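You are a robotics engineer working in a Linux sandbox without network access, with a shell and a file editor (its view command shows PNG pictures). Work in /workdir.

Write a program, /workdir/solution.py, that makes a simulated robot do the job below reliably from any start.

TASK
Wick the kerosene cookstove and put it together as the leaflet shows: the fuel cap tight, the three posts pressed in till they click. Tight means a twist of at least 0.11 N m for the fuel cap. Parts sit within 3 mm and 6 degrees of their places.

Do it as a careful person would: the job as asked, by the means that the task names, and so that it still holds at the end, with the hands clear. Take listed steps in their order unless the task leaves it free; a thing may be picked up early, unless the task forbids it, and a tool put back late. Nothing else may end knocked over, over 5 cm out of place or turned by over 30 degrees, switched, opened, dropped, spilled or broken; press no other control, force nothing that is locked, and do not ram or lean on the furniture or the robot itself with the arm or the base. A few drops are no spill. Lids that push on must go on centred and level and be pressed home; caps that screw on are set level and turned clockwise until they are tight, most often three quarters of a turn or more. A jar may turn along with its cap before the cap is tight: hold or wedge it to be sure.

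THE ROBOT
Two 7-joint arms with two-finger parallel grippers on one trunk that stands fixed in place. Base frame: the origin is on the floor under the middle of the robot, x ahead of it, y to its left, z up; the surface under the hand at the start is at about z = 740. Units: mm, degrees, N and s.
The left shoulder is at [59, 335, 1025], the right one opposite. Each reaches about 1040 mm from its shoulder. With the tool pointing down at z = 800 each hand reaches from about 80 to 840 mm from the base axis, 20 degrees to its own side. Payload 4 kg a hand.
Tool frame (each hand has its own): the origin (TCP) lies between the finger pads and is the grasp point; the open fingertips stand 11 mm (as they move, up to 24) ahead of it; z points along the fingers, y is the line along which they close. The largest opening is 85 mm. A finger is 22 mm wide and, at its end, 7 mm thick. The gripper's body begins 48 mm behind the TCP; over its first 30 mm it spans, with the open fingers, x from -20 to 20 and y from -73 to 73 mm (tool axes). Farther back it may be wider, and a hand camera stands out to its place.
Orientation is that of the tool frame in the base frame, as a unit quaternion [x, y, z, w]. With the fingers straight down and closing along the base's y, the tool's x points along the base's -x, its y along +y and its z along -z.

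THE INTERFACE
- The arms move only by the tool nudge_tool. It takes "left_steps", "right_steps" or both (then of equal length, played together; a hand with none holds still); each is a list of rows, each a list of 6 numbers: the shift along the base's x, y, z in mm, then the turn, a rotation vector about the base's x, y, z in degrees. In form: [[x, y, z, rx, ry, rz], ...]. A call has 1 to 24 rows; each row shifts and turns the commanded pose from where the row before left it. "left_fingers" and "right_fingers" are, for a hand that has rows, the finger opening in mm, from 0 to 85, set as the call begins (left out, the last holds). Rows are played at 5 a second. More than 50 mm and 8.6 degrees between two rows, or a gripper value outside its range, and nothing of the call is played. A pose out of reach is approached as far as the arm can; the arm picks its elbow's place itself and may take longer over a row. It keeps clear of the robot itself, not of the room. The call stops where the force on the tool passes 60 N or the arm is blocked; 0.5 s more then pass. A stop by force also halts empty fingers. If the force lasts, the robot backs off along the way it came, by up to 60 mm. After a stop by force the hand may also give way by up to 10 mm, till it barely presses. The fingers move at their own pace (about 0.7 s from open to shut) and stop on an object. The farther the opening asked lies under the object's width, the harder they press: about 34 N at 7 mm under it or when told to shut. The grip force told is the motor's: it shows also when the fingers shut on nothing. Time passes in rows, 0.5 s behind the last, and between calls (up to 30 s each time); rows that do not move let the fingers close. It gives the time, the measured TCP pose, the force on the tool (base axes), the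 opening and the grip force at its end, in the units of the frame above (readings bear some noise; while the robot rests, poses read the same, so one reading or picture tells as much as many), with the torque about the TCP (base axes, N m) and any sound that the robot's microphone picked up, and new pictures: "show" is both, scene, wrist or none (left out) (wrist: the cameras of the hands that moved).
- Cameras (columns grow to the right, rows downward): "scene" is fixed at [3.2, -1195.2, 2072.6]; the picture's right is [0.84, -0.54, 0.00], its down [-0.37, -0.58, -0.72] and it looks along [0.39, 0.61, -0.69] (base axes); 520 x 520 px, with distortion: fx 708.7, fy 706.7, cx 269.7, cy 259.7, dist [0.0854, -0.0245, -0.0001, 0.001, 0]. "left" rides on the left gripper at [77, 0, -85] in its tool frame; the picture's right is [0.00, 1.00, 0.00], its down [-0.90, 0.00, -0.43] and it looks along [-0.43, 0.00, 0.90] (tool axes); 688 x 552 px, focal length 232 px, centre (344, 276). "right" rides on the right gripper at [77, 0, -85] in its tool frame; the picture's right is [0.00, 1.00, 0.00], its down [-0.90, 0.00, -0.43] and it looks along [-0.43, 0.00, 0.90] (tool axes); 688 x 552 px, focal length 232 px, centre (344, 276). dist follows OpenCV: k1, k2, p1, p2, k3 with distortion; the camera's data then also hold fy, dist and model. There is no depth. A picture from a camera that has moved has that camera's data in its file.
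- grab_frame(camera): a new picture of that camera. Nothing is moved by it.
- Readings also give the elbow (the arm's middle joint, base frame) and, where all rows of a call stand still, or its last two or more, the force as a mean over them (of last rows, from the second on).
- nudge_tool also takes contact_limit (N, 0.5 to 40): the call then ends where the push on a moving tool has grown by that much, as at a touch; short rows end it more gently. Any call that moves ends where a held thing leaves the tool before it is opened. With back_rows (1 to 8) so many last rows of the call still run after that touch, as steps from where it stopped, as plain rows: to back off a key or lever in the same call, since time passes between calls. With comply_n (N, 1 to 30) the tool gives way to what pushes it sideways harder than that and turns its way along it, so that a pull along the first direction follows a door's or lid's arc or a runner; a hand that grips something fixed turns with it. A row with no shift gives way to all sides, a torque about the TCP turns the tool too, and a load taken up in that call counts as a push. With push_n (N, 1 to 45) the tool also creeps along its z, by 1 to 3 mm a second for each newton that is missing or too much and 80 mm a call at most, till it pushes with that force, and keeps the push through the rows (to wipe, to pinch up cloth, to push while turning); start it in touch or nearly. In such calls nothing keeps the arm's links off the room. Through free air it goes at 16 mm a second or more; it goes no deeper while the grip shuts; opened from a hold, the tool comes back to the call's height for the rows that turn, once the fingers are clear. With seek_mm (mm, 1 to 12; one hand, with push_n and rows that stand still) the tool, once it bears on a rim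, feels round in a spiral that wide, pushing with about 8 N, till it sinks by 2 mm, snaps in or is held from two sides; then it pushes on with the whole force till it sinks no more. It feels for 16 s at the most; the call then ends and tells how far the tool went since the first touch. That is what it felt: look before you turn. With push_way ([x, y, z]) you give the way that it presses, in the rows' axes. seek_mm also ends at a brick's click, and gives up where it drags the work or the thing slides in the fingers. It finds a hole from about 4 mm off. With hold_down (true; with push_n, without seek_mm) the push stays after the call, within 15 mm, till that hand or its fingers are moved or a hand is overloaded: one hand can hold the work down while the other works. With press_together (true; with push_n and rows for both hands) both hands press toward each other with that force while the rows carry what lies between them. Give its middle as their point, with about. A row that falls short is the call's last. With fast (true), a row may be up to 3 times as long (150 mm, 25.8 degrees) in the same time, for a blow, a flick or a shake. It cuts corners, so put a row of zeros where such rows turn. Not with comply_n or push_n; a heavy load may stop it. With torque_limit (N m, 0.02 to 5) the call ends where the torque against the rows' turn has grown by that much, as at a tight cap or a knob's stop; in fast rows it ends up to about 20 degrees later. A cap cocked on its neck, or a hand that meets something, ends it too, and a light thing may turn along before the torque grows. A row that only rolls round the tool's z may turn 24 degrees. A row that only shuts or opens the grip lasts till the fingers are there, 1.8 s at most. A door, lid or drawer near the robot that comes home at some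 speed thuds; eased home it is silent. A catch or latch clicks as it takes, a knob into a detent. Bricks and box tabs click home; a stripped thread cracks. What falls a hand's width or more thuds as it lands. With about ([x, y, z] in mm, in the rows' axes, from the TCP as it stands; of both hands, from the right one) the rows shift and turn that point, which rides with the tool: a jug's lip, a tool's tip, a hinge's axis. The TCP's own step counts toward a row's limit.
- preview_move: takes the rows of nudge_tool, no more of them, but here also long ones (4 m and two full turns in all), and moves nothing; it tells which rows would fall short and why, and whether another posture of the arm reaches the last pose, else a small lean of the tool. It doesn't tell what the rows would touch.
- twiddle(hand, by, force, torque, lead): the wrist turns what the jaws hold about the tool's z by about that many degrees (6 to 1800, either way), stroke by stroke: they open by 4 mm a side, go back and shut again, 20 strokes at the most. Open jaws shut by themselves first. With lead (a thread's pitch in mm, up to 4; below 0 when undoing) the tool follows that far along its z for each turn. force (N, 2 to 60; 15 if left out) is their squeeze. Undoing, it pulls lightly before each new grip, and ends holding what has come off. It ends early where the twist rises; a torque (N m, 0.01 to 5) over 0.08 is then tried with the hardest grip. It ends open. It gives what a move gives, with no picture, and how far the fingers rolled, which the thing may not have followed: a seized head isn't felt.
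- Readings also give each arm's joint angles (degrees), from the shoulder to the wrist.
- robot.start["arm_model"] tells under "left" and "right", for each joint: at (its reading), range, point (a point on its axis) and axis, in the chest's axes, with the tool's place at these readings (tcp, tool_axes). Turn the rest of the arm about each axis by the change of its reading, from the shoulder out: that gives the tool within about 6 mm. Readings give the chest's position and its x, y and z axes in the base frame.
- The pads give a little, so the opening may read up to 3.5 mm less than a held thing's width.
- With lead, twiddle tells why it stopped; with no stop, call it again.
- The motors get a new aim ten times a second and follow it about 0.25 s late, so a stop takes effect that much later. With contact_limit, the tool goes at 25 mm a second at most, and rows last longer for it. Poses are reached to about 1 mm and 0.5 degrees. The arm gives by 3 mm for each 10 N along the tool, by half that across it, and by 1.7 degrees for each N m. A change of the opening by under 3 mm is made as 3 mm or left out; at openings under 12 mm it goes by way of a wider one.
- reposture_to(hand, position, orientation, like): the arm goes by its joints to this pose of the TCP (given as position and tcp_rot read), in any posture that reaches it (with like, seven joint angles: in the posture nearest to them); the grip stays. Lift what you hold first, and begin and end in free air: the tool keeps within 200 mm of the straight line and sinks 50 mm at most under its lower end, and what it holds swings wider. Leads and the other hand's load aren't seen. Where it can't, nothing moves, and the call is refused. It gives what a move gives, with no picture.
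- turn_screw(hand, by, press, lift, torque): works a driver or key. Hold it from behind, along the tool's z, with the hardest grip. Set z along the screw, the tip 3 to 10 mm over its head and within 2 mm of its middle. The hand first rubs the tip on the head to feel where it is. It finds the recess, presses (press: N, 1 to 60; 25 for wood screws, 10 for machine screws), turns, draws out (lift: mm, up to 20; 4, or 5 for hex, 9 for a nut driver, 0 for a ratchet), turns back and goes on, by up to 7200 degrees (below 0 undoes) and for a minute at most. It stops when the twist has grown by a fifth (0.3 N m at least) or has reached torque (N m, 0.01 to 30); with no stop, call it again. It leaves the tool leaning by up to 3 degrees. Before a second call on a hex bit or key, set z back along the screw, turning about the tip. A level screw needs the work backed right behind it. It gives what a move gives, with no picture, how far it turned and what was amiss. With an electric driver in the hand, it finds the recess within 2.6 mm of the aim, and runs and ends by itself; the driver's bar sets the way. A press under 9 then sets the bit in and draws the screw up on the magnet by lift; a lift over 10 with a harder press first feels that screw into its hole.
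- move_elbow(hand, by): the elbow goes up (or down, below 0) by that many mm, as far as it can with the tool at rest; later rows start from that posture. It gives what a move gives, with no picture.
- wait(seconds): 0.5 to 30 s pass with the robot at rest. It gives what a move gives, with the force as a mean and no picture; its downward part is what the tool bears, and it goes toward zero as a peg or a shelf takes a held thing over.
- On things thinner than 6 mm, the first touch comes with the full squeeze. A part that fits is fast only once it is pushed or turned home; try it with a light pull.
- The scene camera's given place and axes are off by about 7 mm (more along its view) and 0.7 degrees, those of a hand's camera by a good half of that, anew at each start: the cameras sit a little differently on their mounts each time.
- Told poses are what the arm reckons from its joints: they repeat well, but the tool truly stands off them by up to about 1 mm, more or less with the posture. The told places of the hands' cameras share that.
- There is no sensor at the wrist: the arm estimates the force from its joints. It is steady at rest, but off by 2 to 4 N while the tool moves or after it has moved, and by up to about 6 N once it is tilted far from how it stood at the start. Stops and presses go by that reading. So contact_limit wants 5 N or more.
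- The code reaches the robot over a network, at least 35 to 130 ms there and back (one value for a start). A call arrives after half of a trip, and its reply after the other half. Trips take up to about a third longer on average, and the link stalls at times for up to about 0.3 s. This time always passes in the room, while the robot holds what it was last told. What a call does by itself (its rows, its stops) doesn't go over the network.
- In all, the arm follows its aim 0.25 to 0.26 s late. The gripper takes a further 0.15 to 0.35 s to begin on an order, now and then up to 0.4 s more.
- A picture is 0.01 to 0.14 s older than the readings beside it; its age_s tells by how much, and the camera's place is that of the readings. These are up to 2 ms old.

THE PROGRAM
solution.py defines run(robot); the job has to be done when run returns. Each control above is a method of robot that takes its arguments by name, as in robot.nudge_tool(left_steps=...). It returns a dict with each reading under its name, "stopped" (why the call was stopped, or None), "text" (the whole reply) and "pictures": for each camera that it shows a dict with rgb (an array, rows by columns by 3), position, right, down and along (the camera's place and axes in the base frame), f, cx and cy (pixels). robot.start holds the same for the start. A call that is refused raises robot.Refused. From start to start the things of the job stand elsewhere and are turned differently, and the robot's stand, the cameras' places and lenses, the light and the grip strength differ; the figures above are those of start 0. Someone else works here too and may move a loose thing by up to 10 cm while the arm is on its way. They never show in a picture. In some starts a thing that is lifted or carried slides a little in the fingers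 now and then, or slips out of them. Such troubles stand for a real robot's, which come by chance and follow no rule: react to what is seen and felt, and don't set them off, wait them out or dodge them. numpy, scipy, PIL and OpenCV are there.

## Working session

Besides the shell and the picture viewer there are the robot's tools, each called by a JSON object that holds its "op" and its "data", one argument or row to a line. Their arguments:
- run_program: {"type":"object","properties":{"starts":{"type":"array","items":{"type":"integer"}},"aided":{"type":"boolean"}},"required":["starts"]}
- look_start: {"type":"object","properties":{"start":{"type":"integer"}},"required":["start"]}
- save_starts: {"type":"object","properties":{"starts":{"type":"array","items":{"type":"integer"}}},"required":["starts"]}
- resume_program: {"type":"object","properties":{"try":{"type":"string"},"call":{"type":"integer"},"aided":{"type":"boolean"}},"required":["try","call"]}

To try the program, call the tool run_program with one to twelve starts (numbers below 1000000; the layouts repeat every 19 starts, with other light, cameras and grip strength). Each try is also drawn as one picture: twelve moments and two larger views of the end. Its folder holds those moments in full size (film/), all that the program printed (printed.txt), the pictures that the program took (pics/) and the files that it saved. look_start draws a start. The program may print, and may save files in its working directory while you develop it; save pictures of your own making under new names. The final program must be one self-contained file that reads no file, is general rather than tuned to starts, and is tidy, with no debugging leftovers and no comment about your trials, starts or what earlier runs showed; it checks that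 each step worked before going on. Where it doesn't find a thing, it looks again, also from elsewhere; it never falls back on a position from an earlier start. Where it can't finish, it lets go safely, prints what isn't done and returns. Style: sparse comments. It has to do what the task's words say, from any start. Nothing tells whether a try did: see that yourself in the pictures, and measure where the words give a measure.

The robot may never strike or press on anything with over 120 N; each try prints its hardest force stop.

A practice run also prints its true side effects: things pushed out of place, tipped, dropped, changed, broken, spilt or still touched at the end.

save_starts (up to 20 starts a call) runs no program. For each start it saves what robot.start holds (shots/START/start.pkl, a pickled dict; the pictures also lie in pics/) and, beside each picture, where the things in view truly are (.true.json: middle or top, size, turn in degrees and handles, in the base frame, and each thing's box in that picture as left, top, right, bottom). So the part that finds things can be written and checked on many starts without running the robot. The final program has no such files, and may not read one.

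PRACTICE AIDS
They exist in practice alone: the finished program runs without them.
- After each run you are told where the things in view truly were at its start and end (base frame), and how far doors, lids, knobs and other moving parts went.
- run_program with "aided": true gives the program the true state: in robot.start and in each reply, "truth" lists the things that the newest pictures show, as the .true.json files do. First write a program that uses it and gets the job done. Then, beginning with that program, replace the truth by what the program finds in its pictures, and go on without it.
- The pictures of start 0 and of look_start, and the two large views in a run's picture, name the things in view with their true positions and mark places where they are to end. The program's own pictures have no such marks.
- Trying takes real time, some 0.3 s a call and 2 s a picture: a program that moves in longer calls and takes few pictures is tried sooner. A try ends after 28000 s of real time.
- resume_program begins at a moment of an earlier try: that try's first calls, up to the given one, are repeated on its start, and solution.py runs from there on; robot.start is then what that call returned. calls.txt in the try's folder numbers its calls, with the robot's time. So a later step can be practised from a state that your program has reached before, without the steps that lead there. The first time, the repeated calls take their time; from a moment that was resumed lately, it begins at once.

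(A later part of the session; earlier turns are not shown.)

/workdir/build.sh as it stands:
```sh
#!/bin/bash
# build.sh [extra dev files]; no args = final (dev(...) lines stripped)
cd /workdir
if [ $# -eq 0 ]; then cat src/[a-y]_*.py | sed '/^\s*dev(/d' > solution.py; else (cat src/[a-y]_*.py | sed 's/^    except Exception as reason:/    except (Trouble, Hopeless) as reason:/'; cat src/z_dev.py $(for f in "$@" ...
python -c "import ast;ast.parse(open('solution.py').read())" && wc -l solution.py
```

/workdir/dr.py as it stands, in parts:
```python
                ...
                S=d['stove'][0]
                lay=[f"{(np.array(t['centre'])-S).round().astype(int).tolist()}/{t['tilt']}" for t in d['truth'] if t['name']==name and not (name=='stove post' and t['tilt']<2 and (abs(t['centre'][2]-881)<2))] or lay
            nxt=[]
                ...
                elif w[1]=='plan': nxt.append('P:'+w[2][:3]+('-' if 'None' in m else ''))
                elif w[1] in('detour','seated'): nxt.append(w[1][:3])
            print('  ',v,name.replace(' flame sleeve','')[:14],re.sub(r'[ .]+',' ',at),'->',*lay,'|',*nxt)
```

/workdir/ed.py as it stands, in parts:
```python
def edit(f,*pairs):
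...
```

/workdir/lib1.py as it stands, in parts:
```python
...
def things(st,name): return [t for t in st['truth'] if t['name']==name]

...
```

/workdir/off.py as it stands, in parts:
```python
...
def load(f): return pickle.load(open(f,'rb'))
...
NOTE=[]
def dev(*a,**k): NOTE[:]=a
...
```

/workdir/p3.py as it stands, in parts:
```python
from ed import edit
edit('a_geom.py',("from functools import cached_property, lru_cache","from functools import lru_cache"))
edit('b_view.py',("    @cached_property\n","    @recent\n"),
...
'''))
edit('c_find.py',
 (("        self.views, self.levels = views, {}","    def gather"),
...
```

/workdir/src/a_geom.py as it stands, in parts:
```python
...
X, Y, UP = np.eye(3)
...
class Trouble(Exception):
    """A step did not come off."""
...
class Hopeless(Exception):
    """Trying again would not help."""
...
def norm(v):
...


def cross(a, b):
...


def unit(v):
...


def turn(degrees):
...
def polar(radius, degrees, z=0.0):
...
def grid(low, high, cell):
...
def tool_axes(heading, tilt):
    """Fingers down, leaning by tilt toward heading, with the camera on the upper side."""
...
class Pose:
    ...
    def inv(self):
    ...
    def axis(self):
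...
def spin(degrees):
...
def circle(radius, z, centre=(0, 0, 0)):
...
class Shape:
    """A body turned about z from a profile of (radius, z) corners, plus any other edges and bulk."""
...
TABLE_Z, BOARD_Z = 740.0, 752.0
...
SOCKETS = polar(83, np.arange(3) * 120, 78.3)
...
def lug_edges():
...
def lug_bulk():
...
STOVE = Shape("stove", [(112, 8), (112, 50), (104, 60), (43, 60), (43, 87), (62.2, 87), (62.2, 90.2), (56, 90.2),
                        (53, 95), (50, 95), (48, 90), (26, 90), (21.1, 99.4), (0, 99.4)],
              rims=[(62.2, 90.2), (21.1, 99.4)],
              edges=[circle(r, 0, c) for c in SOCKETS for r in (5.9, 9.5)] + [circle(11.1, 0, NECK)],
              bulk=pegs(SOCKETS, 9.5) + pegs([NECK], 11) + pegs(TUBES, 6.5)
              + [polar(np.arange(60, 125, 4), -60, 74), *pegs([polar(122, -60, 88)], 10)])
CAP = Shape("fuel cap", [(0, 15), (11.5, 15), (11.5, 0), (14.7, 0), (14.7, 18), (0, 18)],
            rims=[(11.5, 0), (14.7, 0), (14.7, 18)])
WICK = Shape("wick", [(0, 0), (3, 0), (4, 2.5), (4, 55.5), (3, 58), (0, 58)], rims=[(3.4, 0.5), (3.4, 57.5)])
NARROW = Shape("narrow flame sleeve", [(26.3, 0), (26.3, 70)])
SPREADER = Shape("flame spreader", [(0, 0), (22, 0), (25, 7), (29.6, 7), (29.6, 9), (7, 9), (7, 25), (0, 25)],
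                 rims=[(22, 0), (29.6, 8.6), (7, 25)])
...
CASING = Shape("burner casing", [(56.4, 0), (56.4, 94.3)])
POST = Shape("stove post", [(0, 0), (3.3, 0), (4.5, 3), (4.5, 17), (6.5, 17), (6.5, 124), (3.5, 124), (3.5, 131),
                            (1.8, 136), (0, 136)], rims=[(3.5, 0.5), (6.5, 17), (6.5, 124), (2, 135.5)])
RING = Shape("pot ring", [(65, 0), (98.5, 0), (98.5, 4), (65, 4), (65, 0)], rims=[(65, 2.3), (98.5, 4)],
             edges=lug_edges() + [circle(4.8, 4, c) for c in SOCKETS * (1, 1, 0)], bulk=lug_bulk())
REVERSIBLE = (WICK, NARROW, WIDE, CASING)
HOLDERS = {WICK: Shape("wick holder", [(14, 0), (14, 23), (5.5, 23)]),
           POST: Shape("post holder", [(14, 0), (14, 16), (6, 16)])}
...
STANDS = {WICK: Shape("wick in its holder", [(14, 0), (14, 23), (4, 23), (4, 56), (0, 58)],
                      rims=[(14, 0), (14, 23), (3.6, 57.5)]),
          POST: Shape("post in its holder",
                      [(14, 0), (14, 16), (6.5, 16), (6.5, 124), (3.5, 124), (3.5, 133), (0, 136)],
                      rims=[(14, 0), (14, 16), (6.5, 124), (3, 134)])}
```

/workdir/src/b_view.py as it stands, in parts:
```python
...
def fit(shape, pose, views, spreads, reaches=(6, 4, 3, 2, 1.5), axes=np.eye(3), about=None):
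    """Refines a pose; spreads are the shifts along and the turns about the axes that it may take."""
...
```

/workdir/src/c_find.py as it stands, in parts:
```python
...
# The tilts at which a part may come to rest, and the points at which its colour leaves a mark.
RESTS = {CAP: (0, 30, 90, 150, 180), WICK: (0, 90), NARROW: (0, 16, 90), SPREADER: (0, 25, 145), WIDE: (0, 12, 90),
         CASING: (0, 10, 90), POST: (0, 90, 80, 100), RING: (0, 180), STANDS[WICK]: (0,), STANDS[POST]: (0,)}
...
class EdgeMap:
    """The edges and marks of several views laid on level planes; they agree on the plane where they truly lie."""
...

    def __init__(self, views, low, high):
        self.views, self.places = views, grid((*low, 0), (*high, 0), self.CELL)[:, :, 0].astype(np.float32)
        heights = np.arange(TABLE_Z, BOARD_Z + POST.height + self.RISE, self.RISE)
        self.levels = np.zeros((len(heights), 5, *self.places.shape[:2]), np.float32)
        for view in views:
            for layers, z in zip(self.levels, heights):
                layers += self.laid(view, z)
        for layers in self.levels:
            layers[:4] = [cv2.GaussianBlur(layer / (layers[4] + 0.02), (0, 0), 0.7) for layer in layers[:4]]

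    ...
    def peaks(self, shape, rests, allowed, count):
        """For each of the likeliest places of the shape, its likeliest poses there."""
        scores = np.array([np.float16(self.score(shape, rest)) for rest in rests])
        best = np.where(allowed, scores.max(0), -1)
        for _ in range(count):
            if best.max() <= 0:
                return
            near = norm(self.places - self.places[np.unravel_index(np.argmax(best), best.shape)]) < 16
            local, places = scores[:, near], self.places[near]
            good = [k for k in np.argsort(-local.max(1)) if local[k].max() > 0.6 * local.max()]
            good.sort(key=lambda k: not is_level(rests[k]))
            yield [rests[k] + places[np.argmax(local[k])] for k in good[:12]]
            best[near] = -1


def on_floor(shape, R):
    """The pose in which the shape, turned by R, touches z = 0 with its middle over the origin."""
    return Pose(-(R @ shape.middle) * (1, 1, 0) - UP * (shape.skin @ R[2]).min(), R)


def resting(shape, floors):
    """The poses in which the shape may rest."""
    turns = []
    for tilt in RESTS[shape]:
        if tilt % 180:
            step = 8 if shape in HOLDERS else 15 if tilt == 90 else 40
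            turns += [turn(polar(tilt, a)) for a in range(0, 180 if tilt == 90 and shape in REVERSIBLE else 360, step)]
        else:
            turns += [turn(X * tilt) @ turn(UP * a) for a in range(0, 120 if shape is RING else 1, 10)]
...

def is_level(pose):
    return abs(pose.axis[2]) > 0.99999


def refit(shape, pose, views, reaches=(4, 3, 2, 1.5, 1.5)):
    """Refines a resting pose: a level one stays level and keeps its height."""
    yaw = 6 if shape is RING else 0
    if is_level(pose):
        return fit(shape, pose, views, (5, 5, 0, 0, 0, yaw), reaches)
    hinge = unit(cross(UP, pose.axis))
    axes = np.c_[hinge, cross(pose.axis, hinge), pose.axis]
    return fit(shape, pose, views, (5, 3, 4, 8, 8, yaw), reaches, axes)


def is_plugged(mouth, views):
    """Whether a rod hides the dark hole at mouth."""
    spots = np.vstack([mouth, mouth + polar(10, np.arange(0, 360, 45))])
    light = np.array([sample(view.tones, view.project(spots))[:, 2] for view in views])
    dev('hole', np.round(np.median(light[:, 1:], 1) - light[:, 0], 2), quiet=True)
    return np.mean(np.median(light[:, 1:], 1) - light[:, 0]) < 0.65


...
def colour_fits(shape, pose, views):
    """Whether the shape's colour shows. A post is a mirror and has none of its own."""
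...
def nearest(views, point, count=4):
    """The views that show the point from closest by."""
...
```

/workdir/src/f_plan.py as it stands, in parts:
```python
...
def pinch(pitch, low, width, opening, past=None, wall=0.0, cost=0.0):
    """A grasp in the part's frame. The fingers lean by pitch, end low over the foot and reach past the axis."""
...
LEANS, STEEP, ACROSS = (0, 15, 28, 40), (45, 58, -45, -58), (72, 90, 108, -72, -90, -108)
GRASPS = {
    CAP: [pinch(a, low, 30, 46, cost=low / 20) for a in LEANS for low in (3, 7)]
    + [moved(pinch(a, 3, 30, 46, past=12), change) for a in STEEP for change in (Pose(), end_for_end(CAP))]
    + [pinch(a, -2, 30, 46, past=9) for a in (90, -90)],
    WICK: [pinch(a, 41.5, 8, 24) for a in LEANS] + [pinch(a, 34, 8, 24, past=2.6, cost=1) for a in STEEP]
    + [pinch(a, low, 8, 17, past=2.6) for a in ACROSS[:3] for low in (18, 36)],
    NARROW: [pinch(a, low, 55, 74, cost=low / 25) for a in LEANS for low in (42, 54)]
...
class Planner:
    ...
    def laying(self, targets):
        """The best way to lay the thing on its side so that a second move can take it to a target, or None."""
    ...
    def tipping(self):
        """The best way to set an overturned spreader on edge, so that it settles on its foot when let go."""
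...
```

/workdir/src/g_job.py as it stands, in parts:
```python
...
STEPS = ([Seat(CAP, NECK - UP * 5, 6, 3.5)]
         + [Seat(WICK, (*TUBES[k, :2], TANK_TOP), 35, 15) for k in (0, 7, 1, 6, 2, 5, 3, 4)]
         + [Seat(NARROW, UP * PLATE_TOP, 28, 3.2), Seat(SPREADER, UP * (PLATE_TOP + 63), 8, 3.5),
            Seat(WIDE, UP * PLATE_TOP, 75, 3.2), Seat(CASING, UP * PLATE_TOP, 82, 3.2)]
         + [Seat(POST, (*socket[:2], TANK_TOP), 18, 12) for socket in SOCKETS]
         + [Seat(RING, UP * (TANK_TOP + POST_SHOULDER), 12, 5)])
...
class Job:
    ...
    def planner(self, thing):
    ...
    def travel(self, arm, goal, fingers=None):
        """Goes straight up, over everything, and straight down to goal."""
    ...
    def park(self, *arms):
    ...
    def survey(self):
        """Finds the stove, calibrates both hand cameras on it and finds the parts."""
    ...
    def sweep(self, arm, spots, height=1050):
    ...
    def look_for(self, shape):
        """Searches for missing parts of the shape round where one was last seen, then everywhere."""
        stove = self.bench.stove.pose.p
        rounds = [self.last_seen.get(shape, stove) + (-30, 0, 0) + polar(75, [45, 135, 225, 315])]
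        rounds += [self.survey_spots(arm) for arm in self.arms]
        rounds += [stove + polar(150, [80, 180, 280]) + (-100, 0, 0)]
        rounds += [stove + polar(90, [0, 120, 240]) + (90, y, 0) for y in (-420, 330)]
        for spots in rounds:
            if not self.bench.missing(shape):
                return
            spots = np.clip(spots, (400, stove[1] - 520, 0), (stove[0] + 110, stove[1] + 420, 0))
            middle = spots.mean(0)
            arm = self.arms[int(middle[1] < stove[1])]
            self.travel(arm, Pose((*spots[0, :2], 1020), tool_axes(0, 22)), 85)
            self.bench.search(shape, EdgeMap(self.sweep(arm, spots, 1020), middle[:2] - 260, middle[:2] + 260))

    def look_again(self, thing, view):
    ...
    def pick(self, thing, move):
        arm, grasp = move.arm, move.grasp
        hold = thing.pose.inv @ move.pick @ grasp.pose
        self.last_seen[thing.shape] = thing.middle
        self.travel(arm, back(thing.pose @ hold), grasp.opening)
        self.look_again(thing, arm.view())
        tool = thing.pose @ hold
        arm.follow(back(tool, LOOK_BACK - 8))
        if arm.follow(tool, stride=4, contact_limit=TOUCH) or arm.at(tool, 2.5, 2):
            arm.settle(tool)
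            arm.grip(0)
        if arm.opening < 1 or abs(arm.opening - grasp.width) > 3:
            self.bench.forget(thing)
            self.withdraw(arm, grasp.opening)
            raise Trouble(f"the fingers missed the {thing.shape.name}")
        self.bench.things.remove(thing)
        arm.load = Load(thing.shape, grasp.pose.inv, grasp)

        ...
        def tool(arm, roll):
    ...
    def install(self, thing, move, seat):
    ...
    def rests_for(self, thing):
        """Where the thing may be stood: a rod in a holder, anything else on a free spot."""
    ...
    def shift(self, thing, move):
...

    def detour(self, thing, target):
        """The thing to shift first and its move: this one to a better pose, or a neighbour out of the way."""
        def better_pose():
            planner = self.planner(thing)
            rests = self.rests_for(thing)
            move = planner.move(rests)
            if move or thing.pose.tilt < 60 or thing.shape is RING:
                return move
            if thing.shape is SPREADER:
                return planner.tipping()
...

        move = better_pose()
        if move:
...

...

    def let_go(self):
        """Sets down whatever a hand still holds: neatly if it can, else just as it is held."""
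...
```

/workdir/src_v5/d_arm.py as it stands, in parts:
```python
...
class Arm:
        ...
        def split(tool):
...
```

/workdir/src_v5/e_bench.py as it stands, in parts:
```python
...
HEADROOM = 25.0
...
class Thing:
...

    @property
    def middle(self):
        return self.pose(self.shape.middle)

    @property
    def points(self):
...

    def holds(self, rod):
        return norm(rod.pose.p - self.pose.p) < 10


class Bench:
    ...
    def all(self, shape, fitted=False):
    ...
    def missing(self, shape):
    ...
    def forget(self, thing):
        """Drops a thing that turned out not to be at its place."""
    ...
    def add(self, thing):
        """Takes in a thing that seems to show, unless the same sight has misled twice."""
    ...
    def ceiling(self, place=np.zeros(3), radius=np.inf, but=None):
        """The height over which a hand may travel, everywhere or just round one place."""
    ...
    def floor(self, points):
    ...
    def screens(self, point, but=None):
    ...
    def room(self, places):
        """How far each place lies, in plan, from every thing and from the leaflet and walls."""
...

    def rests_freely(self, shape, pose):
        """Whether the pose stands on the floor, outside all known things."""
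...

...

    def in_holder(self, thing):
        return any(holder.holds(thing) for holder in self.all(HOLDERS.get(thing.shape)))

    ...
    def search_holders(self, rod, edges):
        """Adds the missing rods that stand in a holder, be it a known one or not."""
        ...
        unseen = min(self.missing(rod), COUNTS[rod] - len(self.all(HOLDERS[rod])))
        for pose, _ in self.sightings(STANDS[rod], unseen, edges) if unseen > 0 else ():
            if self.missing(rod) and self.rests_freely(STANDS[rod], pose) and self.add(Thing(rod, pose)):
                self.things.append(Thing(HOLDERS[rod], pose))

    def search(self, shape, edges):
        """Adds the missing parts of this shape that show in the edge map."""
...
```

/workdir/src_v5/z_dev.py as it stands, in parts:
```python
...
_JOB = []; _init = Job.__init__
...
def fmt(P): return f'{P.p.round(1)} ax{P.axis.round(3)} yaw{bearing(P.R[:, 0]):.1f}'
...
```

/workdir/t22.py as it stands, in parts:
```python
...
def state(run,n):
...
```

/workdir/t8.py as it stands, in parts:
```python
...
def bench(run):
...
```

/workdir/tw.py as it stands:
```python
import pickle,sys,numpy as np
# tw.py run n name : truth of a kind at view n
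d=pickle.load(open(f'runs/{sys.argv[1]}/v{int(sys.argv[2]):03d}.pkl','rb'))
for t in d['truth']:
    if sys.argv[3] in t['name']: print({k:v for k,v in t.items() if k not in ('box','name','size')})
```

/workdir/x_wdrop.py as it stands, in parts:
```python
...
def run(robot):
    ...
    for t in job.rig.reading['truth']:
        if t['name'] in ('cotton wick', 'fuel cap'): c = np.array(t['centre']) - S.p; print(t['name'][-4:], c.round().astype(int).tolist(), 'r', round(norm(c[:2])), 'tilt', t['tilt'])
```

```bash
cd /workdir && python dr.py '020_start*' 2>&1 | cut -c1-150
```

```text
020_start57
   27 narrow [-168 -154 169 ] -> [-527, -82, -679]/90 | s0.18 s0.34 s0.31 s0.2 P:fla
   43 flame spreader [ -3 -170 151 ] -> [0, -168, 12]/0 | s0.74 P:fla
   49 flame spreader [ 0 -1 179 ] -> [0, -1, 111]/0 | sea sea s0.21 s0.15 s0.13 s0.21
   67 wide [ 52 -230 169 ] -> [310, -507, 34]/90 | s s0.32 s0.16 s0.18 P:bur
   83 burner casing [ 17 -31 185 ] -> [209, -499, 46]/90 | s0.19 s0.26 s0.29 s0.15 P:sto
   99 stove post [ -40 -103 161 ] -> [-55, -144, 38]/59 [-110, -221, 68]/0 | s0.47 P:sto
   104 stove post [ -94 -197 162 ] -> [-55, -144, 38]/59 [-160, -169, 6]/101 | s0.59 P:sto P:sto P:sto- s0.41 P:sto-
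   150 pot ring [ 15 101 221 ] -> [-53, 86, 70]/38 | s0.16 s0.11 s0.15 s0.18
020_start59
   29 narrow [ -74 -395 127 ] -> [-56, -443, 16]/90 | s0.74 P:nar sea P:fla
   37 flame spreader [ -25 -269 152 ] -> [-28, -269, 12]/0 | s0.84 P:fla
   42 flame spreader [ -22 -168 191 ] -> [-21, -167, 12]/0 | s0.81 P:fla sea P:wid
   50 wide [ 59 -131 204 ] -> [-42, -280, 46]/90 | s0.41 P:wid- s0.39 P:wid- s0.38 s0.35
   74 burner casing [ 1 1 203 ] -> [-40, 22, 140]/38 | sea P:sto
   76 stove post [ -86 -137 210 ] -> [-82, -139, 68]/0 [-109, -221, 68]/0 | s0.33 s0.26 s0.33 s0.29 P:sto
   92 stove post [ -42 -136 209 ] -> [-82, -139, 68]/0 [-37, -139, 68]/0 | s0.46 P:sto P:sto- s0.36 s0.35 s0.32
   144 pot ring [ 60 259 56 ] -> [61, 255, 12]/0 | s0.71 P:pot P:pot P:pot P:pot P:pot
020_start61
   27 narrow [ -8 -100 162 ] -> [-30, -154, 28]/90 | s0.68 P:nar- det P:nar s0.58 P:nar
   47 flame spreader [-177 -96 144 ] -> [-186, -95, 0]/0 | s0.61 P:fla
   52 flame spreader [-124 -62 185 ] -> [-126, -64, 12]/0 | s0.62 P:fla sea P:wid
   60 wide [ 117 -263 207 ] -> [106, -302, 46]/90 | s0.54 P:wid sea P:bur
   68 burner casing [ 15 -28 204 ] -> [85, -382, 57]/89 | s0.18 s0.25 s0.67 P:bur sea P:sto
   84 stove post [-110 -161 210 ] -> [-111, -162, 68]/0 [-111, -221, 68]/0 | P:sto
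   89 stove post [-111 -160 42 ] -> [-111, -162, 68]/0 [-111, -221, 68]/0 | P:sto P:sto P:sto P:pot
   100 pot ring [ 45 319 186 ] -> [44, 318, 12]/0 | s0.71 P:pot sea
020_start66
   27 narrow [ -6 -79 162 ] -> [-12, -172, 28]/90 | s0.49 P:nar- det
   32 burner casing [ -53 -353 168 ] -> [-42, -354, 47]/0 | P:nar s0.48 P:nar s0.46 s0.37 s0.53
   59 flame spreader [ -28 -266 152 ] -> [-31, -265, 12]/0 | s0.6 P:fla s0.57 P:fla
   69 flame spreader [ -21 -206 164 ] -> [-125, -307, 14]/145 | s0.6 P:fla- s0.61 P:fla- s0.61 s0.16
   93 wide [ 40 -106 178 ] -> [82, -137, 46]/90 | s0.59 P:wid s0.54 P:wid sea s0.62
   113 stove post [ -38 -101 210 ] -> [-71, -185, 7]/90 [-110, -220, 68]/0 | s0.57 P:sto
   118 stove post [ 41 -43 209 ] -> [-71, -185, 7]/90 [139, 34, 7]/90 | s0.64 P:sto P:sto- det P:sto- s0.39
   171 pot ring [ 15 66 221 ] -> [3, 56, 157]/54 | s0.21 s0.12 s0.11 s0.1
020_start68
   27 narrow [ -20 -220 161 ] -> [14, -231, 35]/0 | s0.5 P:nar sea P:fla
   35 flame spreader [-128 -346 154 ] -> [-132, -343, 12]/0 | s0.64 P:fla
   40 flame spreader [-131 -342 185 ] -> [-131, -343, 12]/0 | s0.66 P:fla sea P:wid
   48 wide [ 73 -398 96 ] -> [61, -397, 41]/0 | s0.51 P:wid sea P:bur
   56 burner casing [ 93 -177 205 ] -> [88, -188, 47]/0 | s0.59 P:bur sea P:sto
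   64 stove post [-110 -159 41 ] -> [-110, -160, 68]/0 [-110, -220, 68]/0 | P:sto
   69 stove post [-111 -159 41 ] -> [-111, -160, 68]/0 [-110, -220, 68]/0 | P:sto P:sto P:sto P:pot
   80 pot ring [ 1 1 222 ] -> [0, 1, 197]/0 | sea
020_start73
   27 narrow [ -99 -298 161 ] -> [-112, -270, 35]/0 | s0.61 P:nar sea P:fla
   35 flame spreader [ 3 -302 154 ] -> [0, -303, 12]/0 | s0.78 P:fla
   40 flame spreader [ -1 -303 57 ] -> [0, -303, 12]/0 | s0.8 P:fla sea P:wid
   48 wide [ 30 -71 204 ] -> [-46, -190, 46]/90 | s0.6 P:wid sea P:bur
   56 burner casing [ 105 -198 114 ] -> [102, -202, 47]/0 | s0.73 P:bur sea P:sto
   64 stove post [ -57 -117 209 ] -> [-54, -113, 68]/0 [-110, -220, 68]/0 | s0.42 P:sto
   69 stove post [ 41 -43 209 ] -> [-54, -113, 68]/0 [165, -56, 7]/90 | s0.45 P:sto P:sto- s0.39 P:sto s0.44
   162 pot ring [ 59 259 152 ] -> [60, 257, 12]/0 | s0.59 P:pot sea
```

```bash
cd /workdir && python - <<'E'
from ed import edit
edit('c_find.py',
('''RESTS = {CAP: (0, 30, 90, 150, 180), WICK: (0, 90), NARROW''','''RESTS = {CAP: (0, 30, 90, 150, 180), WICK: (0, 90), NARROW'''),
('''    def __init__(self, views, low, high):
        self.views, self.places = views, grid((*low, 0), (*high, 0), self.CELL)[:, :, 0].astype(np.float32)
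        heights = np.arange(TABLE_Z, BOARD_Z + POST.height + self.RISE, self.RISE)
''','''    def __init__(self, views, low, high, top=BOARD_Z + POST.height):
        self.views, self.places = views, grid((*low, 0), (*high, 0), self.CELL)[:, :, 0].astype(np.float32)
        heights = np.arange(TABLE_Z, top + self.RISE, self.RISE)
'''),
('''            best[near] = -1

''','''            best[near] = -1

    def likeliest(self, shape, rests, allowed, count):
        """Each of many rests at its best place; of these, the best that differ from each other."""
        rated, chosen = [], []
        for rest in rests:
            score = np.where(allowed, self.score(shape, rest), -1)
            cell = np.unravel_index(np.argmax(score), score.shape)
            rated.append((score[cell], rest + self.places[cell]))
        for _, pose in sorted(rated, key=lambda pair: -pair[0]):
            alike = (norm(pose(shape.middle) - other(shape.middle)) < 15 for other in chosen)
            if len(chosen) < count and sum(alike) < 3:
                chosen.append(pose)
        return chosen

'''),
('''def is_level(pose):
    return abs(pose.axis[2]) > 0.99999

''','''def perching(shape, top):
    """The poses in which the shape may lie on other things or lean against them."""
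    tilts = np.arange(0, 91 if shape in (*REVERSIBLE, RING) else 181, 15)
    rests = [on_floor(shape, turn(polar(tilt, a)) @ turn(UP * yaw)) for tilt in tilts
             for a in np.linspace(0, 360, 1 + int(23 * np.sin(np.radians(tilt))), endpoint=False)
             for yaw in range(0, 120 if shape is RING else 1, 40)]
    return [rest + UP * z for rest in rests for z in np.arange(BOARD_Z, top, 10)]


def is_level(pose):
    """Whether a part stands on end or lies flat."""
    return abs(pose.axis[2]) > 0.99999 or abs(pose.axis[2]) < 1e-6

'''),
(('def refit(','def is_plugged'),'''def fit_leaning(shape, pose, views, reaches=(4, 3, 2, 1.5, 1.5)):
    hinge = unit(cross(UP, pose.axis + 1e-6 * X))
    axes = np.c_[hinge, cross(pose.axis, hinge), pose.axis]
    return fit(shape, pose, views, (5, 3, 4, 8, 8, 6 * (shape is RING)), reaches, axes)


def refit(shape, pose, views):
    """Refines a resting pose: a level one stays level and keeps its height."""
    if not is_level(pose):
        return fit_leaning(shape, pose, views)
    return fit(shape, pose, views, (5, 5, 0, 0, 0, 6 * (shape is RING or 45 < pose.tilt < 135)), (4, 3, 2, 1.5, 1.5))


'''),
('''            good.sort(key=lambda k: not is_level(rests[k]))''','''            good.sort(key=lambda k: abs(rests[k].axis[2]) < 0.999)'''),
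)
edit('e_bench.py',
(('    def rests_freely(','    def in_holder('),'''    def gaps(self, shape, pose):
        """How far the pose lies over the floor, and how far its points lie from all known things."""
        points = pose(shape.skin)
        others = cKDTree(np.concatenate([thing.points for thing in self.things]))
        return np.percentile(points[:, 2] - self.floor(points), 1), others.query(points[::3])[0]

    def rests_freely(self, shape, pose):
        """Whether the pose stands on the floor, outside all known things."""
        over_floor, apart = self.gaps(shape, pose)
        in_leaflet = (np.abs(self.board.pose.inv(pose(shape.middle)) - (260, 0, 0)) < (100, 212, 99)).all()
        return -4 < over_floor < 7 and not in_leaflet and np.mean(apart < 4) < 0.08

    def is_propped(self, shape, pose):
        """Whether the pose touches a known thing without passing through it."""
        over_floor, apart = self.gaps(shape, pose)
        return over_floor > -4 and apart.min() < 6 and np.mean(apart < 2) < 0.12

    def views_of(self, shape, pose, edges):
        views = nearest(edges.views, pose(shape.middle))
        for view in views:
            view.screens = self.screens(pose.p)
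        return views

    def room_on(self, edges):
        rows, columns = edges.places.shape[:2]
        return np.kron(self.room(edges.places[::2, ::2]), np.ones((2, 2)))[:rows, :columns]

    def sightings(self, shape, count, edges):
        """The fits of the shape on the floor, each with its views, the clearest first."""
        standing = shape in STANDS.values()
        allowed = self.room_on(edges) > min(8, shape.radius / 3)
        rests, found = resting(shape, (BOARD_Z,) if standing else (TABLE_Z, BOARD_Z)), []
        # A rod on end shows so little that it would never compete with one on its side.
        groups = [list(group) for _, group in groupby(rests, lambda rest: shape in HOLDERS and rest.tilt < 45)]
        for poses in (poses for group in groups for poses in edges.peaks(shape, group, allowed, 2 * count + 2)):
            views = self.views_of(shape, poses[0], edges)
            fits = [refit(shape, pose, views) for pose in poses]
            fits += [fit_leaning(shape, pose, views) for pose in poses if abs(pose.axis[2]) < 1e-6]
            best = max((f for f in fits if self.rests_freely(shape, f.pose)),
                       key=lambda f: f.evidence + 0.04 * f.count * is_level(f.pose), default=None)
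            if best and colour_fits(shape, best.pose, views):
                found.append((best, views))
        found.sort(key=lambda pair: -pair[0].support)
        dev('search', shape.name, np.round([f.support for f, _ in found], 2))
        return [(best, views) for best, views in found if best.support > (0.28 if standing else 0.38)]

    def perch(self, shape, edges):
        """The clearest fit of the shape on or against other things, with its views, or None."""
        rests, found = perching(shape, self.ceiling() - HEADROOM), []
        for pose in edges.likeliest(shape, rests, self.room_on(edges) < max(shape.radius, shape.height / 2), 30):
            views = self.views_of(shape, pose, edges)
            best = fit_leaning(shape, pose, views, (9, 7, 5, 3, 2, 1.5))
            turns = range(0, 120 if shape is RING else 1, 12)
            best = max((fit_leaning(shape, best.pose @ spin(a), views) for a in turns), key=lambda f: f.evidence)
            if self.is_propped(shape, best.pose) and colour_fits(shape, best.pose, views):
                found.append((best, views))
        dev('perch', shape.name, sorted(((round(f.support, 2), f.count, (f.pose(shape.middle) - self.stove.pose.p).round().astype(int).tolist(), round(f.pose.tilt)) for f, _ in found), reverse=True)[:6])
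        return max((pair for pair in found if pair[0].support > 0.48), key=lambda pair: pair[0].evidence, default=None)

'''),
('''        for pose, _ in self.sightings(STANDS[rod], unseen, edges) if unseen > 0 else ():
''','''        for (pose, _, _), _ in self.sightings(STANDS[rod], unseen, edges) if unseen > 0 else ():
'''),
(('    def search(self, shape, edges):',None),'''    def search(self, shape, edges, aloft=False):
        """Adds the missing parts of this shape that show in the edge map; with aloft, also one that is propped up."""
        if shape in HOLDERS:
            self.search_holders(shape, edges)
        if not self.missing(shape):
            return
        sightings = self.sightings(shape, self.missing(shape), edges)
        clearest = max((found.support for found, _ in sightings), default=0)
        perch = aloft and clearest < 0.58 and self.perch(shape, edges)
        if perch and perch[0].support > clearest + 0.03:
            self.add(Thing(shape, perch[0].pose, perch[1]))
        for found, views in sightings:
            if self.missing(shape) and self.rests_freely(shape, found.pose):
                self.add(Thing(shape, found.pose, views))
'''))
E
cat > t26.py <<'E'
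from t20 import *
from t22 import state
import off
for a in sys.argv[1:]:
    run,n,nm=a.split(':'); run='runs/'+run; n=int(n); sh=globals()[nm]; V=list(views(run,range(n,n+4)).values()); B=state(run,n).bench; S=B.stove.pose.p
    if len(a.split(':'))>2 and sh is CASING: B.things=[t for t in B.things if t.shape is not CASING]
    mid=np.mean([v.tool.p for v in V],0); t0=time.time(); E=EdgeMap(V,mid[:2]-260,mid[:2]+260,BOARD_Z+250)
    tr={tuple((np.array(t['centre'])-S).round().astype(int).tolist()):t['tilt'] for v in V for t in v.truth if t['name'].endswith(sh.name) and t['tilt']+(sh is not WICK)>0}
    f=B.perch(sh,E); print(a,tr,'\n   ',str(NOTE[2]).replace('np.float64',''),'\n   ->',f and ((f[0].pose(sh.middle)-S).round(1),round(f[0].pose.tilt)),round(time.time()-t0),'s',flush=True)
E
ls runs/027_start*/v*.png | awk -F/ '{a[$2]=$3}END{for(k in a)print k,a[k]}'; timeout 550 python t26.py 020_start57:151:RING 020_start66:172:RING 020_start59:77:CASING
```

```text
027_start0 v035.png
027_start10 v035.png
027_start4 v035.png
027_start9 v034.png
020_start57:151:RING {(-53, 85, 70): 38} 
    [((0.15), 354, [106, 38, 247], 90)] 
   -> None 38 s
020_start66:172:RING {(3, 57, 157): 54} 
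    [] 
   -> None 39 s
020_start59:77:CASING {(-40, 22, 140): 38} 
    [((0.75), 427, [-40, 21, 141], 38), ((0.75), 427, [-40, 21, 141], 38), ((0.35), 233, [-3, 13, 78], 29), ((0.35), 224, [-2, 10, 75], 28), ((0.34), 443, [-34, 15, 137], 44), ((0.3), 314, [-22, 25, 98], 28)] 
   -> (array([-40.5,  21.3, 141.1]), 38) 11 s
```

```bash
cd /workdir && C=2 python vw.py 020_start57:151:104,70,584,400 020_start57:153:104,70,584,400 020_start66:172:104,70,584,400 020_start66:174:104,70,584,400; python tw.py 020_start57 151 ring; python tw.py 020_start66 172 ring
```

```text
{'centre': [622.0, 26.0, 822.0], 'yaw': -84.0, 'tilt': 38, 'foot_top_z': [737.0, 907.0]}
{'centre': [628.0, 47.0, 909.0], 'yaw': -74.0, 'tilt': 54, 'foot_top_z': [810.0, 1009.0]}
```

View /workdir/v/a.png

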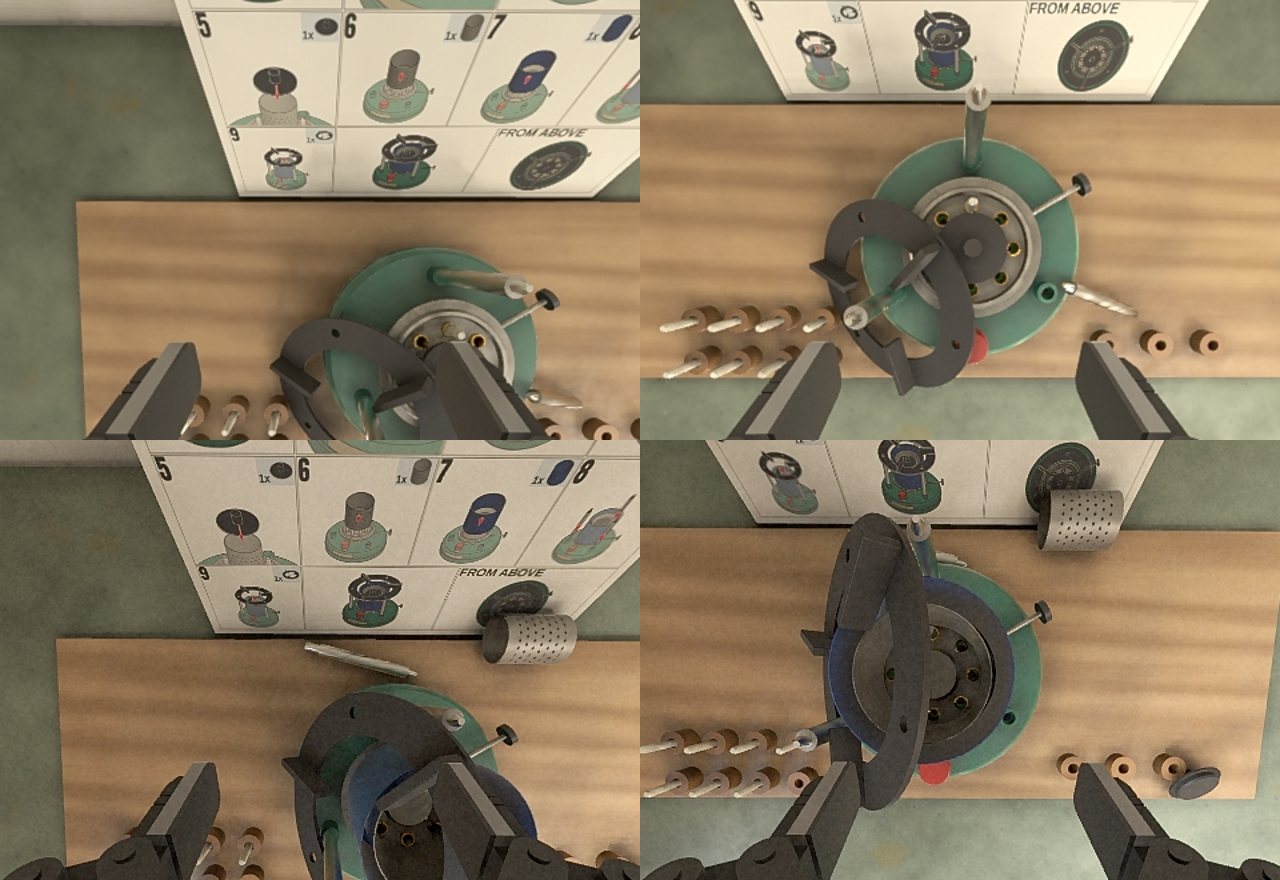

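```bash
cd /workdir && python - <<'E'
from ed import edit
edit('a_geom.py',('''RING = Shape("pot ring", [(65, 0), (98.5, 0), (98.5, 4), (65, 4), (65, 0)], rims=[(65, 2.3), (98.5, 4)],
             edges=lug_edges() + [circle(4.8, 4, c) for c in SOCKETS * (1, 1, 0)], bulk=lug_bulk())
''','''DISC = [(65, 0), (98.5, 0), (98.5, 4), (65, 4), (65, 0)], [(65, 2.3), (98.5, 4)]
BARE_RING = Shape("pot ring without its lugs", *DISC)
RING = Shape("pot ring", *DISC, lug_edges() + [circle(4.8, 4, c) for c in SOCKETS * (1, 1, 0)], lug_bulk())
'''))
edit('c_find.py',(('def perching(','def is_level'),'''def perching(shape, top):
    """The poses in which the shape may lie on other things or lean against them."""
    step, steepest = (7, 63) if shape is BARE_RING else (15, 90 if shape in REVERSIBLE else 180)
    rests = [on_floor(shape, turn(polar(tilt, a))) for tilt in range(0, steepest + 1, step)
             for a in np.linspace(0, 360, 1 + int(350 / step * np.sin(np.radians(tilt))), endpoint=False)]
    return [rest + UP * z for rest in rests for z in np.arange(BOARD_Z, top, 10)]


'''))
edit('e_bench.py',(('        rests, found = perching(','            if self.is_propped('),'''        plain, found = BARE_RING if shape is RING else shape, []
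        allowed = self.room_on(edges) < max(shape.radius, shape.height / 2)
        for pose in edges.likeliest(plain, perching(plain, self.ceiling() - HEADROOM), allowed, 30):
            views = self.views_of(shape, pose, edges)
            best = fit_leaning(plain, pose, views, (9, 7, 5, 3, 2, 1.5))
            if shape is RING and best.support > 0.3:
                best = max((fit_leaning(RING, best.pose @ spin(a), views) for a in range(0, 120, 6)),
                           key=lambda f: f.evidence)
'''))
E
cat > t27.py <<'E'
from t20 import *
from t22 import state
for run in sorted(glob.glob('runs/027_*')):
    n=int(sorted(glob.glob(run+'/v*.png'))[-3][-7:-4]); V=list(views(run,range(n,n+3)).values()); B=state(run,n).bench; S=B.stove.pose.p
    mid=S+(-40,60,0); E=EdgeMap(V,mid[:2]-260,mid[:2]+260,BOARD_Z+250)
    tr={tuple((np.array(t['centre'])-S).round().astype(int).tolist()):t['tilt'] for v in V for t in v.truth if t['name'] in('cotton wick','fuel cap')}
    print(run[5:],tr)
    for sh in (WICK,CAP):
        while B.missing(sh):
            t0=time.time(); k=len(B.things); B.search(sh,E,True)
            print('  ',sh.name,[((t.middle-S).round().astype(int).tolist(),round(t.pose.tilt)) for t in B.things[k:]],str(NOTE[2]).replace('np.float64','')[:110],round(time.time()-t0),'s',flush=True)
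            if len(B.things)==k: break
E
(timeout 500 python t26.py 020_start57:151:RING 020_start66:172:RING > /tmp/o1 2>&1 &) ; timeout 550 python t27.py; cat /tmp/o1
```

```text
027_start0 {(11, 29, 99): 96, (-30, -33, 99): 94, (-38, 176, 4): 90, (-69, 191, 8): 81, (-127, 165, 29): 0, (-129, 213, 29): 0, (-128, 261, 29): 0, (-104, 204, 4): 90, (-78, -354, 9): 0}
   wick [([-128, 260, 29], 0), ([-128, 164, 29], 0), ([-128, 213, 29], 0), ([11, 27, 102], 96), ([-68, 193, 4], 90), ([-38, 171, 29], 0)] [((0.77), 132, [11, 27, 102], 96), ((0.76), 131, [11, 28, 102], 83), ((0.75), 131, [11, 27, 102], 84), ((0.69) 11 s
   wick [([-31, -34, 103], 87)] [((0.69), 132, [-31, -34, 103], 93), ((0.69), 131, [-31, -34, 103], 87), ((0.66), 128, [-38, 174, 11], 78), (( 8 s
   wick [([-38, 174, 11], 78)] [((0.66), 128, [-38, 174, 11], 78), ((0.62), 131, [-38, 174, 17], 63), ((0.62), 130, [-38, 173, 18], 66), ((0. 7 s
   fuel cap [] [] 12 s
027_start10 {(-79, 165, 29): 0, (-11, -32, 99): 88, (-79, 261, 29): 0, (-81, 309, 29): 0, (-51, 124, 4): 90, (-128, 213, 29): 0, (18, 151, 6): 85, (-29, 162, 4): 90, (-79, -234, 9): 0}
   wick [([-81, 262, 29], 0), ([-81, 310, 29], 0), ([-80, 166, 29], 0), ([-129, 214, 29], 0), ([-30, 162, 7], 91)] [0.71 0.34 0.33] 5 s
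   wick [([17, 152, 10], 87)] [((0.77), 116, [17, 152, 10], 87), ((0.71), 127, [17, 152, 10], 93), ((0.65), 133, [16, 152, 14], 82), ((0.65) 9 s
   wick [([-12, -31, 104], 91)] [((0.65), 131, [-12, -31, 104], 91), ((0.64), 131, [-12, -31, 104], 89), ((0.6), 133, [15, 147, 27], 73), ((0. 8 s
   wick [([15, 147, 27], 73)] [((0.6), 133, [15, 147, 27], 73), ((0.32), 127, [-38, -33, 102], 84), ((0.31), 127, [-38, -32, 102], 94)] 7 s
   fuel cap [([-77, -191, 56], 85)] [((0.48), 104, [-77, -191, 56], 85), ((0.47), 114, [-77, -188, 45], 89), ((0.47), 86, [-74, -176, 75], 82), (( 11 s
027_start4 {(-80, 165, 29): 0, (-107, 210, 26): 90, (-50, 109, 29): 0, (-116, -92, 4): 90, (-13, 16, 103): 73, (-128, 214, 29): 0, (-52, 124, 29): 0, (3, 88, 64): 90, (-67, -65, 69): 0}
   wick [([-79, 213, 29], 0), ([-80, 165, 29], 0), ([-127, 213, 29], 0), ([4, 88, 64], 89), ([-115, -92, 4], 90)] [((0.86), 127, [4, 88, 64], 91), ((0.86), 127, [4, 88, 64], 89), ((0.86), 127, [4, 88, 64], 89), ((0.67), 128, 10 s
   wick [([-12, 15, 104], 102)] [((0.67), 128, [-12, 15, 104], 102), ((0.5), 131, [-12, 14, 110], 86), ((0.46), 84, [46, -75, 72], 90), ((0.11 9 s
   wick [([-12, 17, 120], 71)] [((0.48), 133, [-12, 17, 120], 71), ((0.46), 84, [46, -75, 72], 90), ((0.11), 12, [-15, 21, 73], 92), ((0.0),  8 s
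   wick [] [((0.46), 84, [46, -75, 72], 90), ((0.11), 12, [-15, 21, 73], 92), ((0.0), 0, [-15, 20, 84], 90)] 7 s
   fuel cap [([-66, -65, 70], 2)] [((0.69), 117, [-66, -65, 70], 2), ((0.49), 171, [-66, -65, 70], 178), ((0.44), 58, [-70, -67, 53], 15), ((0.4 12 s
027_start9 {(-79, 164, 29): 3, (0, -36, 89): 0, (-18, -97, 64): 90, (-81, 309, 29): 0, (-128, 165, 29): 0, (-92, 173, 28): 22, (-34, 132, 4): 90, (-53, 104, 29): 9, (-93, -350, 9): 0}
   wick [([-129, 165, 29], 0), ([-81, 309, 29], 0), ([-81, 165, 29], 0), ([-35, 132, 4], 90), ([-22, -111, 4], 90)] [0.75 0.54 0.54 0.48] 6 s
   wick [([-19, -96, 65], 89)] [((0.85), 96, [-19, -96, 65], 89), ((0.65), 113, [-21, -107, 60], 69), ((0.62), 25, [-21, -112, 27], 58), ((0. 9 s
   wick [([-21, -112, 27], 58)] [((0.62), 25, [-21, -112, 27], 58), ((0.58), 24, [-21, -109, 20], 74), ((0.53), 32, [-21, -104, 41], 75), ((0. 7 s
   fuel cap [] [] 12 s
020_start57:151:RING {(-53, 85, 70): 38} 
    [((0.59), 749, [-53, 85, 71], 38), ((0.59), 749, [-53, 85, 71], 38), ((0.59), 749, [-53, 85, 71], 38), ((0.28), 266, [0, -3, 87], 8), ((0.26), 252, [1, -2, 84], 6), ((0.25), 281, [5, 0, 81], 5)] 
   -> (array([-53.1,  85.2,  71. ]), 38) 26 s
020_start66:172:RING {(3, 57, 157): 54} 
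    [((0.52), 567, [2, 57, 160], 54), ((0.52), 567, [2, 57, 158], 54), ((0.46), 577, [2, 56, 157], 53), ((0.46), 577, [2, 56, 157], 53), ((0.31), 592, [8, 55, 166], 54), ((0.29), 351, [138, -16, 92], 63)] 
   -> (array([  2. ,  57.2, 158.3]), 54) 28 s
```

```bash
cd /workdir && python - <<'E'
from ed import edit
edit('e_bench.py',
('''aloft and clearest < 0.58 and''','''aloft and clearest < 0.7 and'''),
('''perch[0].support > clearest + 0.03''','''perch[0].support > clearest + 0.06'''),
('''    def in_holder(self, thing):''','''    def on_stove(self, thing):
        return norm((thing.middle - self.stove.pose.p)[:2]) < STOVE.radius

    def in_holder(self, thing):'''),
('''    def holds(self, rod):''','''    @property
    def is_askew(self):
        return not is_level(self.pose) and 5 < self.pose.tilt < 175

    def holds(self, rod):'''))
edit('f_plan.py',
('''for a in ACROSS[:3] for low in (18, 36)],''','''for a in ACROSS[:2] for low in (18, 32, 45)],'''),
('''pinch(a, low, 8, 17, past=2.6)''','''pinch(a, low, 8, 17, past=2.6, cost=low / 50)'''))
edit('g_job.py',
('''            self.travel(arm, Pose((*spots[0, :2], 1020), tool_axes(0, 22)), 85)
            self.bench.search(shape, EdgeMap(self.sweep(arm, spots, 1020), middle[:2] - 260, middle[:2] + 260))
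''','''            height = max(1020, self.bench.ceiling() + 75)
            self.travel(arm, Pose((*spots[0, :2], height), tool_axes(0, 22)), 85)
            edges = EdgeMap(self.sweep(arm, spots, height), middle[:2] - 260, middle[:2] + 260, height - 30)
            self.bench.search(shape, edges, aloft=True)
'''),
('''        tool = thing.pose @ hold
''','''        # Lit from above, a wick seems to lie higher than it does.
        tool = thing.pose @ hold - UP * 3 * (thing.shape is WICK and thing.is_askew)
'''),
(('    def detour(self','    def let_go(self'),'''    def standing_up(self, thing, targets):
        """The best move to one of the targets, or None. The lie of an askew wick is too uncertain for that."""
        return None if thing.shape is WICK and thing.is_askew else self.planner(thing).move(targets)

    def better_pose(self, thing, target):
        """The best move to a pose that is easier to work from, or None."""
        rests = self.rests_for(thing)
        move = self.standing_up(thing, rests)
        if move or thing.shape is RING or thing.pose.tilt < 60 and thing.shape is not WICK:
            return move
        if thing.shape is SPREADER:
            return self.planner(thing).tipping()
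        return self.planner(thing).laying(rests if thing.shape in HOLDERS else [target])

    def detour(self, thing, target):
        """The thing to shift first and its move: this one to a better pose, or a neighbour out of the way."""
        move = self.better_pose(thing, target)
        if move:
            return thing, move
        loose = [other for other in self.bench.things if other.shape in GRASPS and other.shape not in HOLDERS
                 and not other.fitted and other is not thing]
        for other in sorted(loose, key=lambda other: norm(other.middle - thing.middle))[:3]:
            self.bench.things.remove(other)
            helps = self.better_pose(thing, target)
            self.bench.things.append(other)
            move = helps and self.planner(other).move(self.rests_for(other))
            if move:
                return other, move
        self.bench.forget(thing)
        raise Trouble(f"the {thing.shape.name} is out of reach")

    def candidates(self, shape, target):
        """The loose parts of the shape, the handiest first; what lies on the stove has to go before all others."""
        things = sorted(self.bench.all(shape),
                        key=lambda thing: (thing.pose.tilt > 5, thing.pose.p[0] + norm(thing.pose.p - target.p)))
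        if not things:
            raise Hopeless(f"the {shape.name} is not to be found")
        return [thing for thing in things if self.bench.on_stove(thing)] or things

    def do(self, seat):
        """Gets one part into its seat."""
        shape = lost = seat.shape
        for _ in range(14):
            move, target = None, self.bench.stove.pose @ Pose(seat.place)
            try:
                self.let_go()
                for kind in dict.fromkeys((lost, shape)):
                    self.look_for(kind)
                for thing in self.candidates(shape, target):
                    move = self.standing_up(thing, [target])
                    dev('plan', shape.name, move and (move.arm.side, round(float(move.cost), 1), round(180 - move.grasp.pose.tilt)), fmt(thing.pose))
                    if move:
                        return self.install(thing, move, seat)
                thing, move = self.detour(thing, target)
                dev('detour', thing.shape.name, move.arm.side, round(float(move.cost), 1), fmt(move.put))
                self.shift(thing, move)
            except Trouble as trouble:
                print(f"{trouble}; trying again")
                self.failed += [move] if move else []
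                if isinstance(trouble, Slipped):
                    lost, self.last_seen[trouble.shape] = trouble.shape, trouble.place
        raise Hopeless(f"the {shape.name} is not in its place")

'''))
E
cat > x_wdrop2.py <<'E'


_LEFT = [None]; _RNG = []; _ARMED = [False]
_pick, _play = Job.pick, Arm.play
def _droppick(self, thing, move):
    _pick(self, thing, move)
    if not _RNG: _RNG.append(np.random.default_rng(int(abs(move.arm.pose.p.sum()) * 10)))
    _LEFT[0] = int(_RNG[0].integers(5, 13)) if _ARMED[0] else None; _ARMED[0] = False
def _dropplay(self, rows, fingers=None, **options):
    if self.load and _LEFT[0] is not None:
        if len(rows) > _LEFT[0] or options:
            k = 0 if options else _LEFT[0]; _LEFT[0] = None
            if k: _play(self, rows[:k], fingers)
            dev('DROP', self.load.shape.name, (self.pose(self.load.pose.p) - _JOB[0].bench.stove.pose.p).round())
            _play(self, rows[k:k + 3] if not options else [np.zeros(6)], self.load.grasp.width + 10)
            return _play(self, [np.zeros(6)], 0)
        _LEFT[0] -= len(rows)
    return _play(self, rows, fingers, **options)
Job.pick, Arm.play = _droppick, _dropplay
def run(robot):
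    job = Job(robot); job.survey()
    for k, seat in enumerate(STEPS[1:9]):
        _ARMED[0] = k in (1, 3, 5, 6, 7)
        try: job.do(seat); print('done', k)
        except Hopeless as e: print('HOPELESS', k, e); break
    job.let_go(); job.park(*job.arms)
E
sed -i "s/t\['name'\]==name and not/t['name'].endswith(name) and not (name=='wick' and t['tilt']<4 and abs(t['centre'][2]-811)>29.5 and (t['centre'][2]>830 or abs((t['centre'][0]-S[0]+104)**2-576)<100)) and not/" dr.py; sed -i "s/elif w\[1\] in('detour','seated')/elif w[1] in('detour','seated','perch')/" dr.py; ./build.sh x_wdrop2.py
```

```text
1783 solution.py
```

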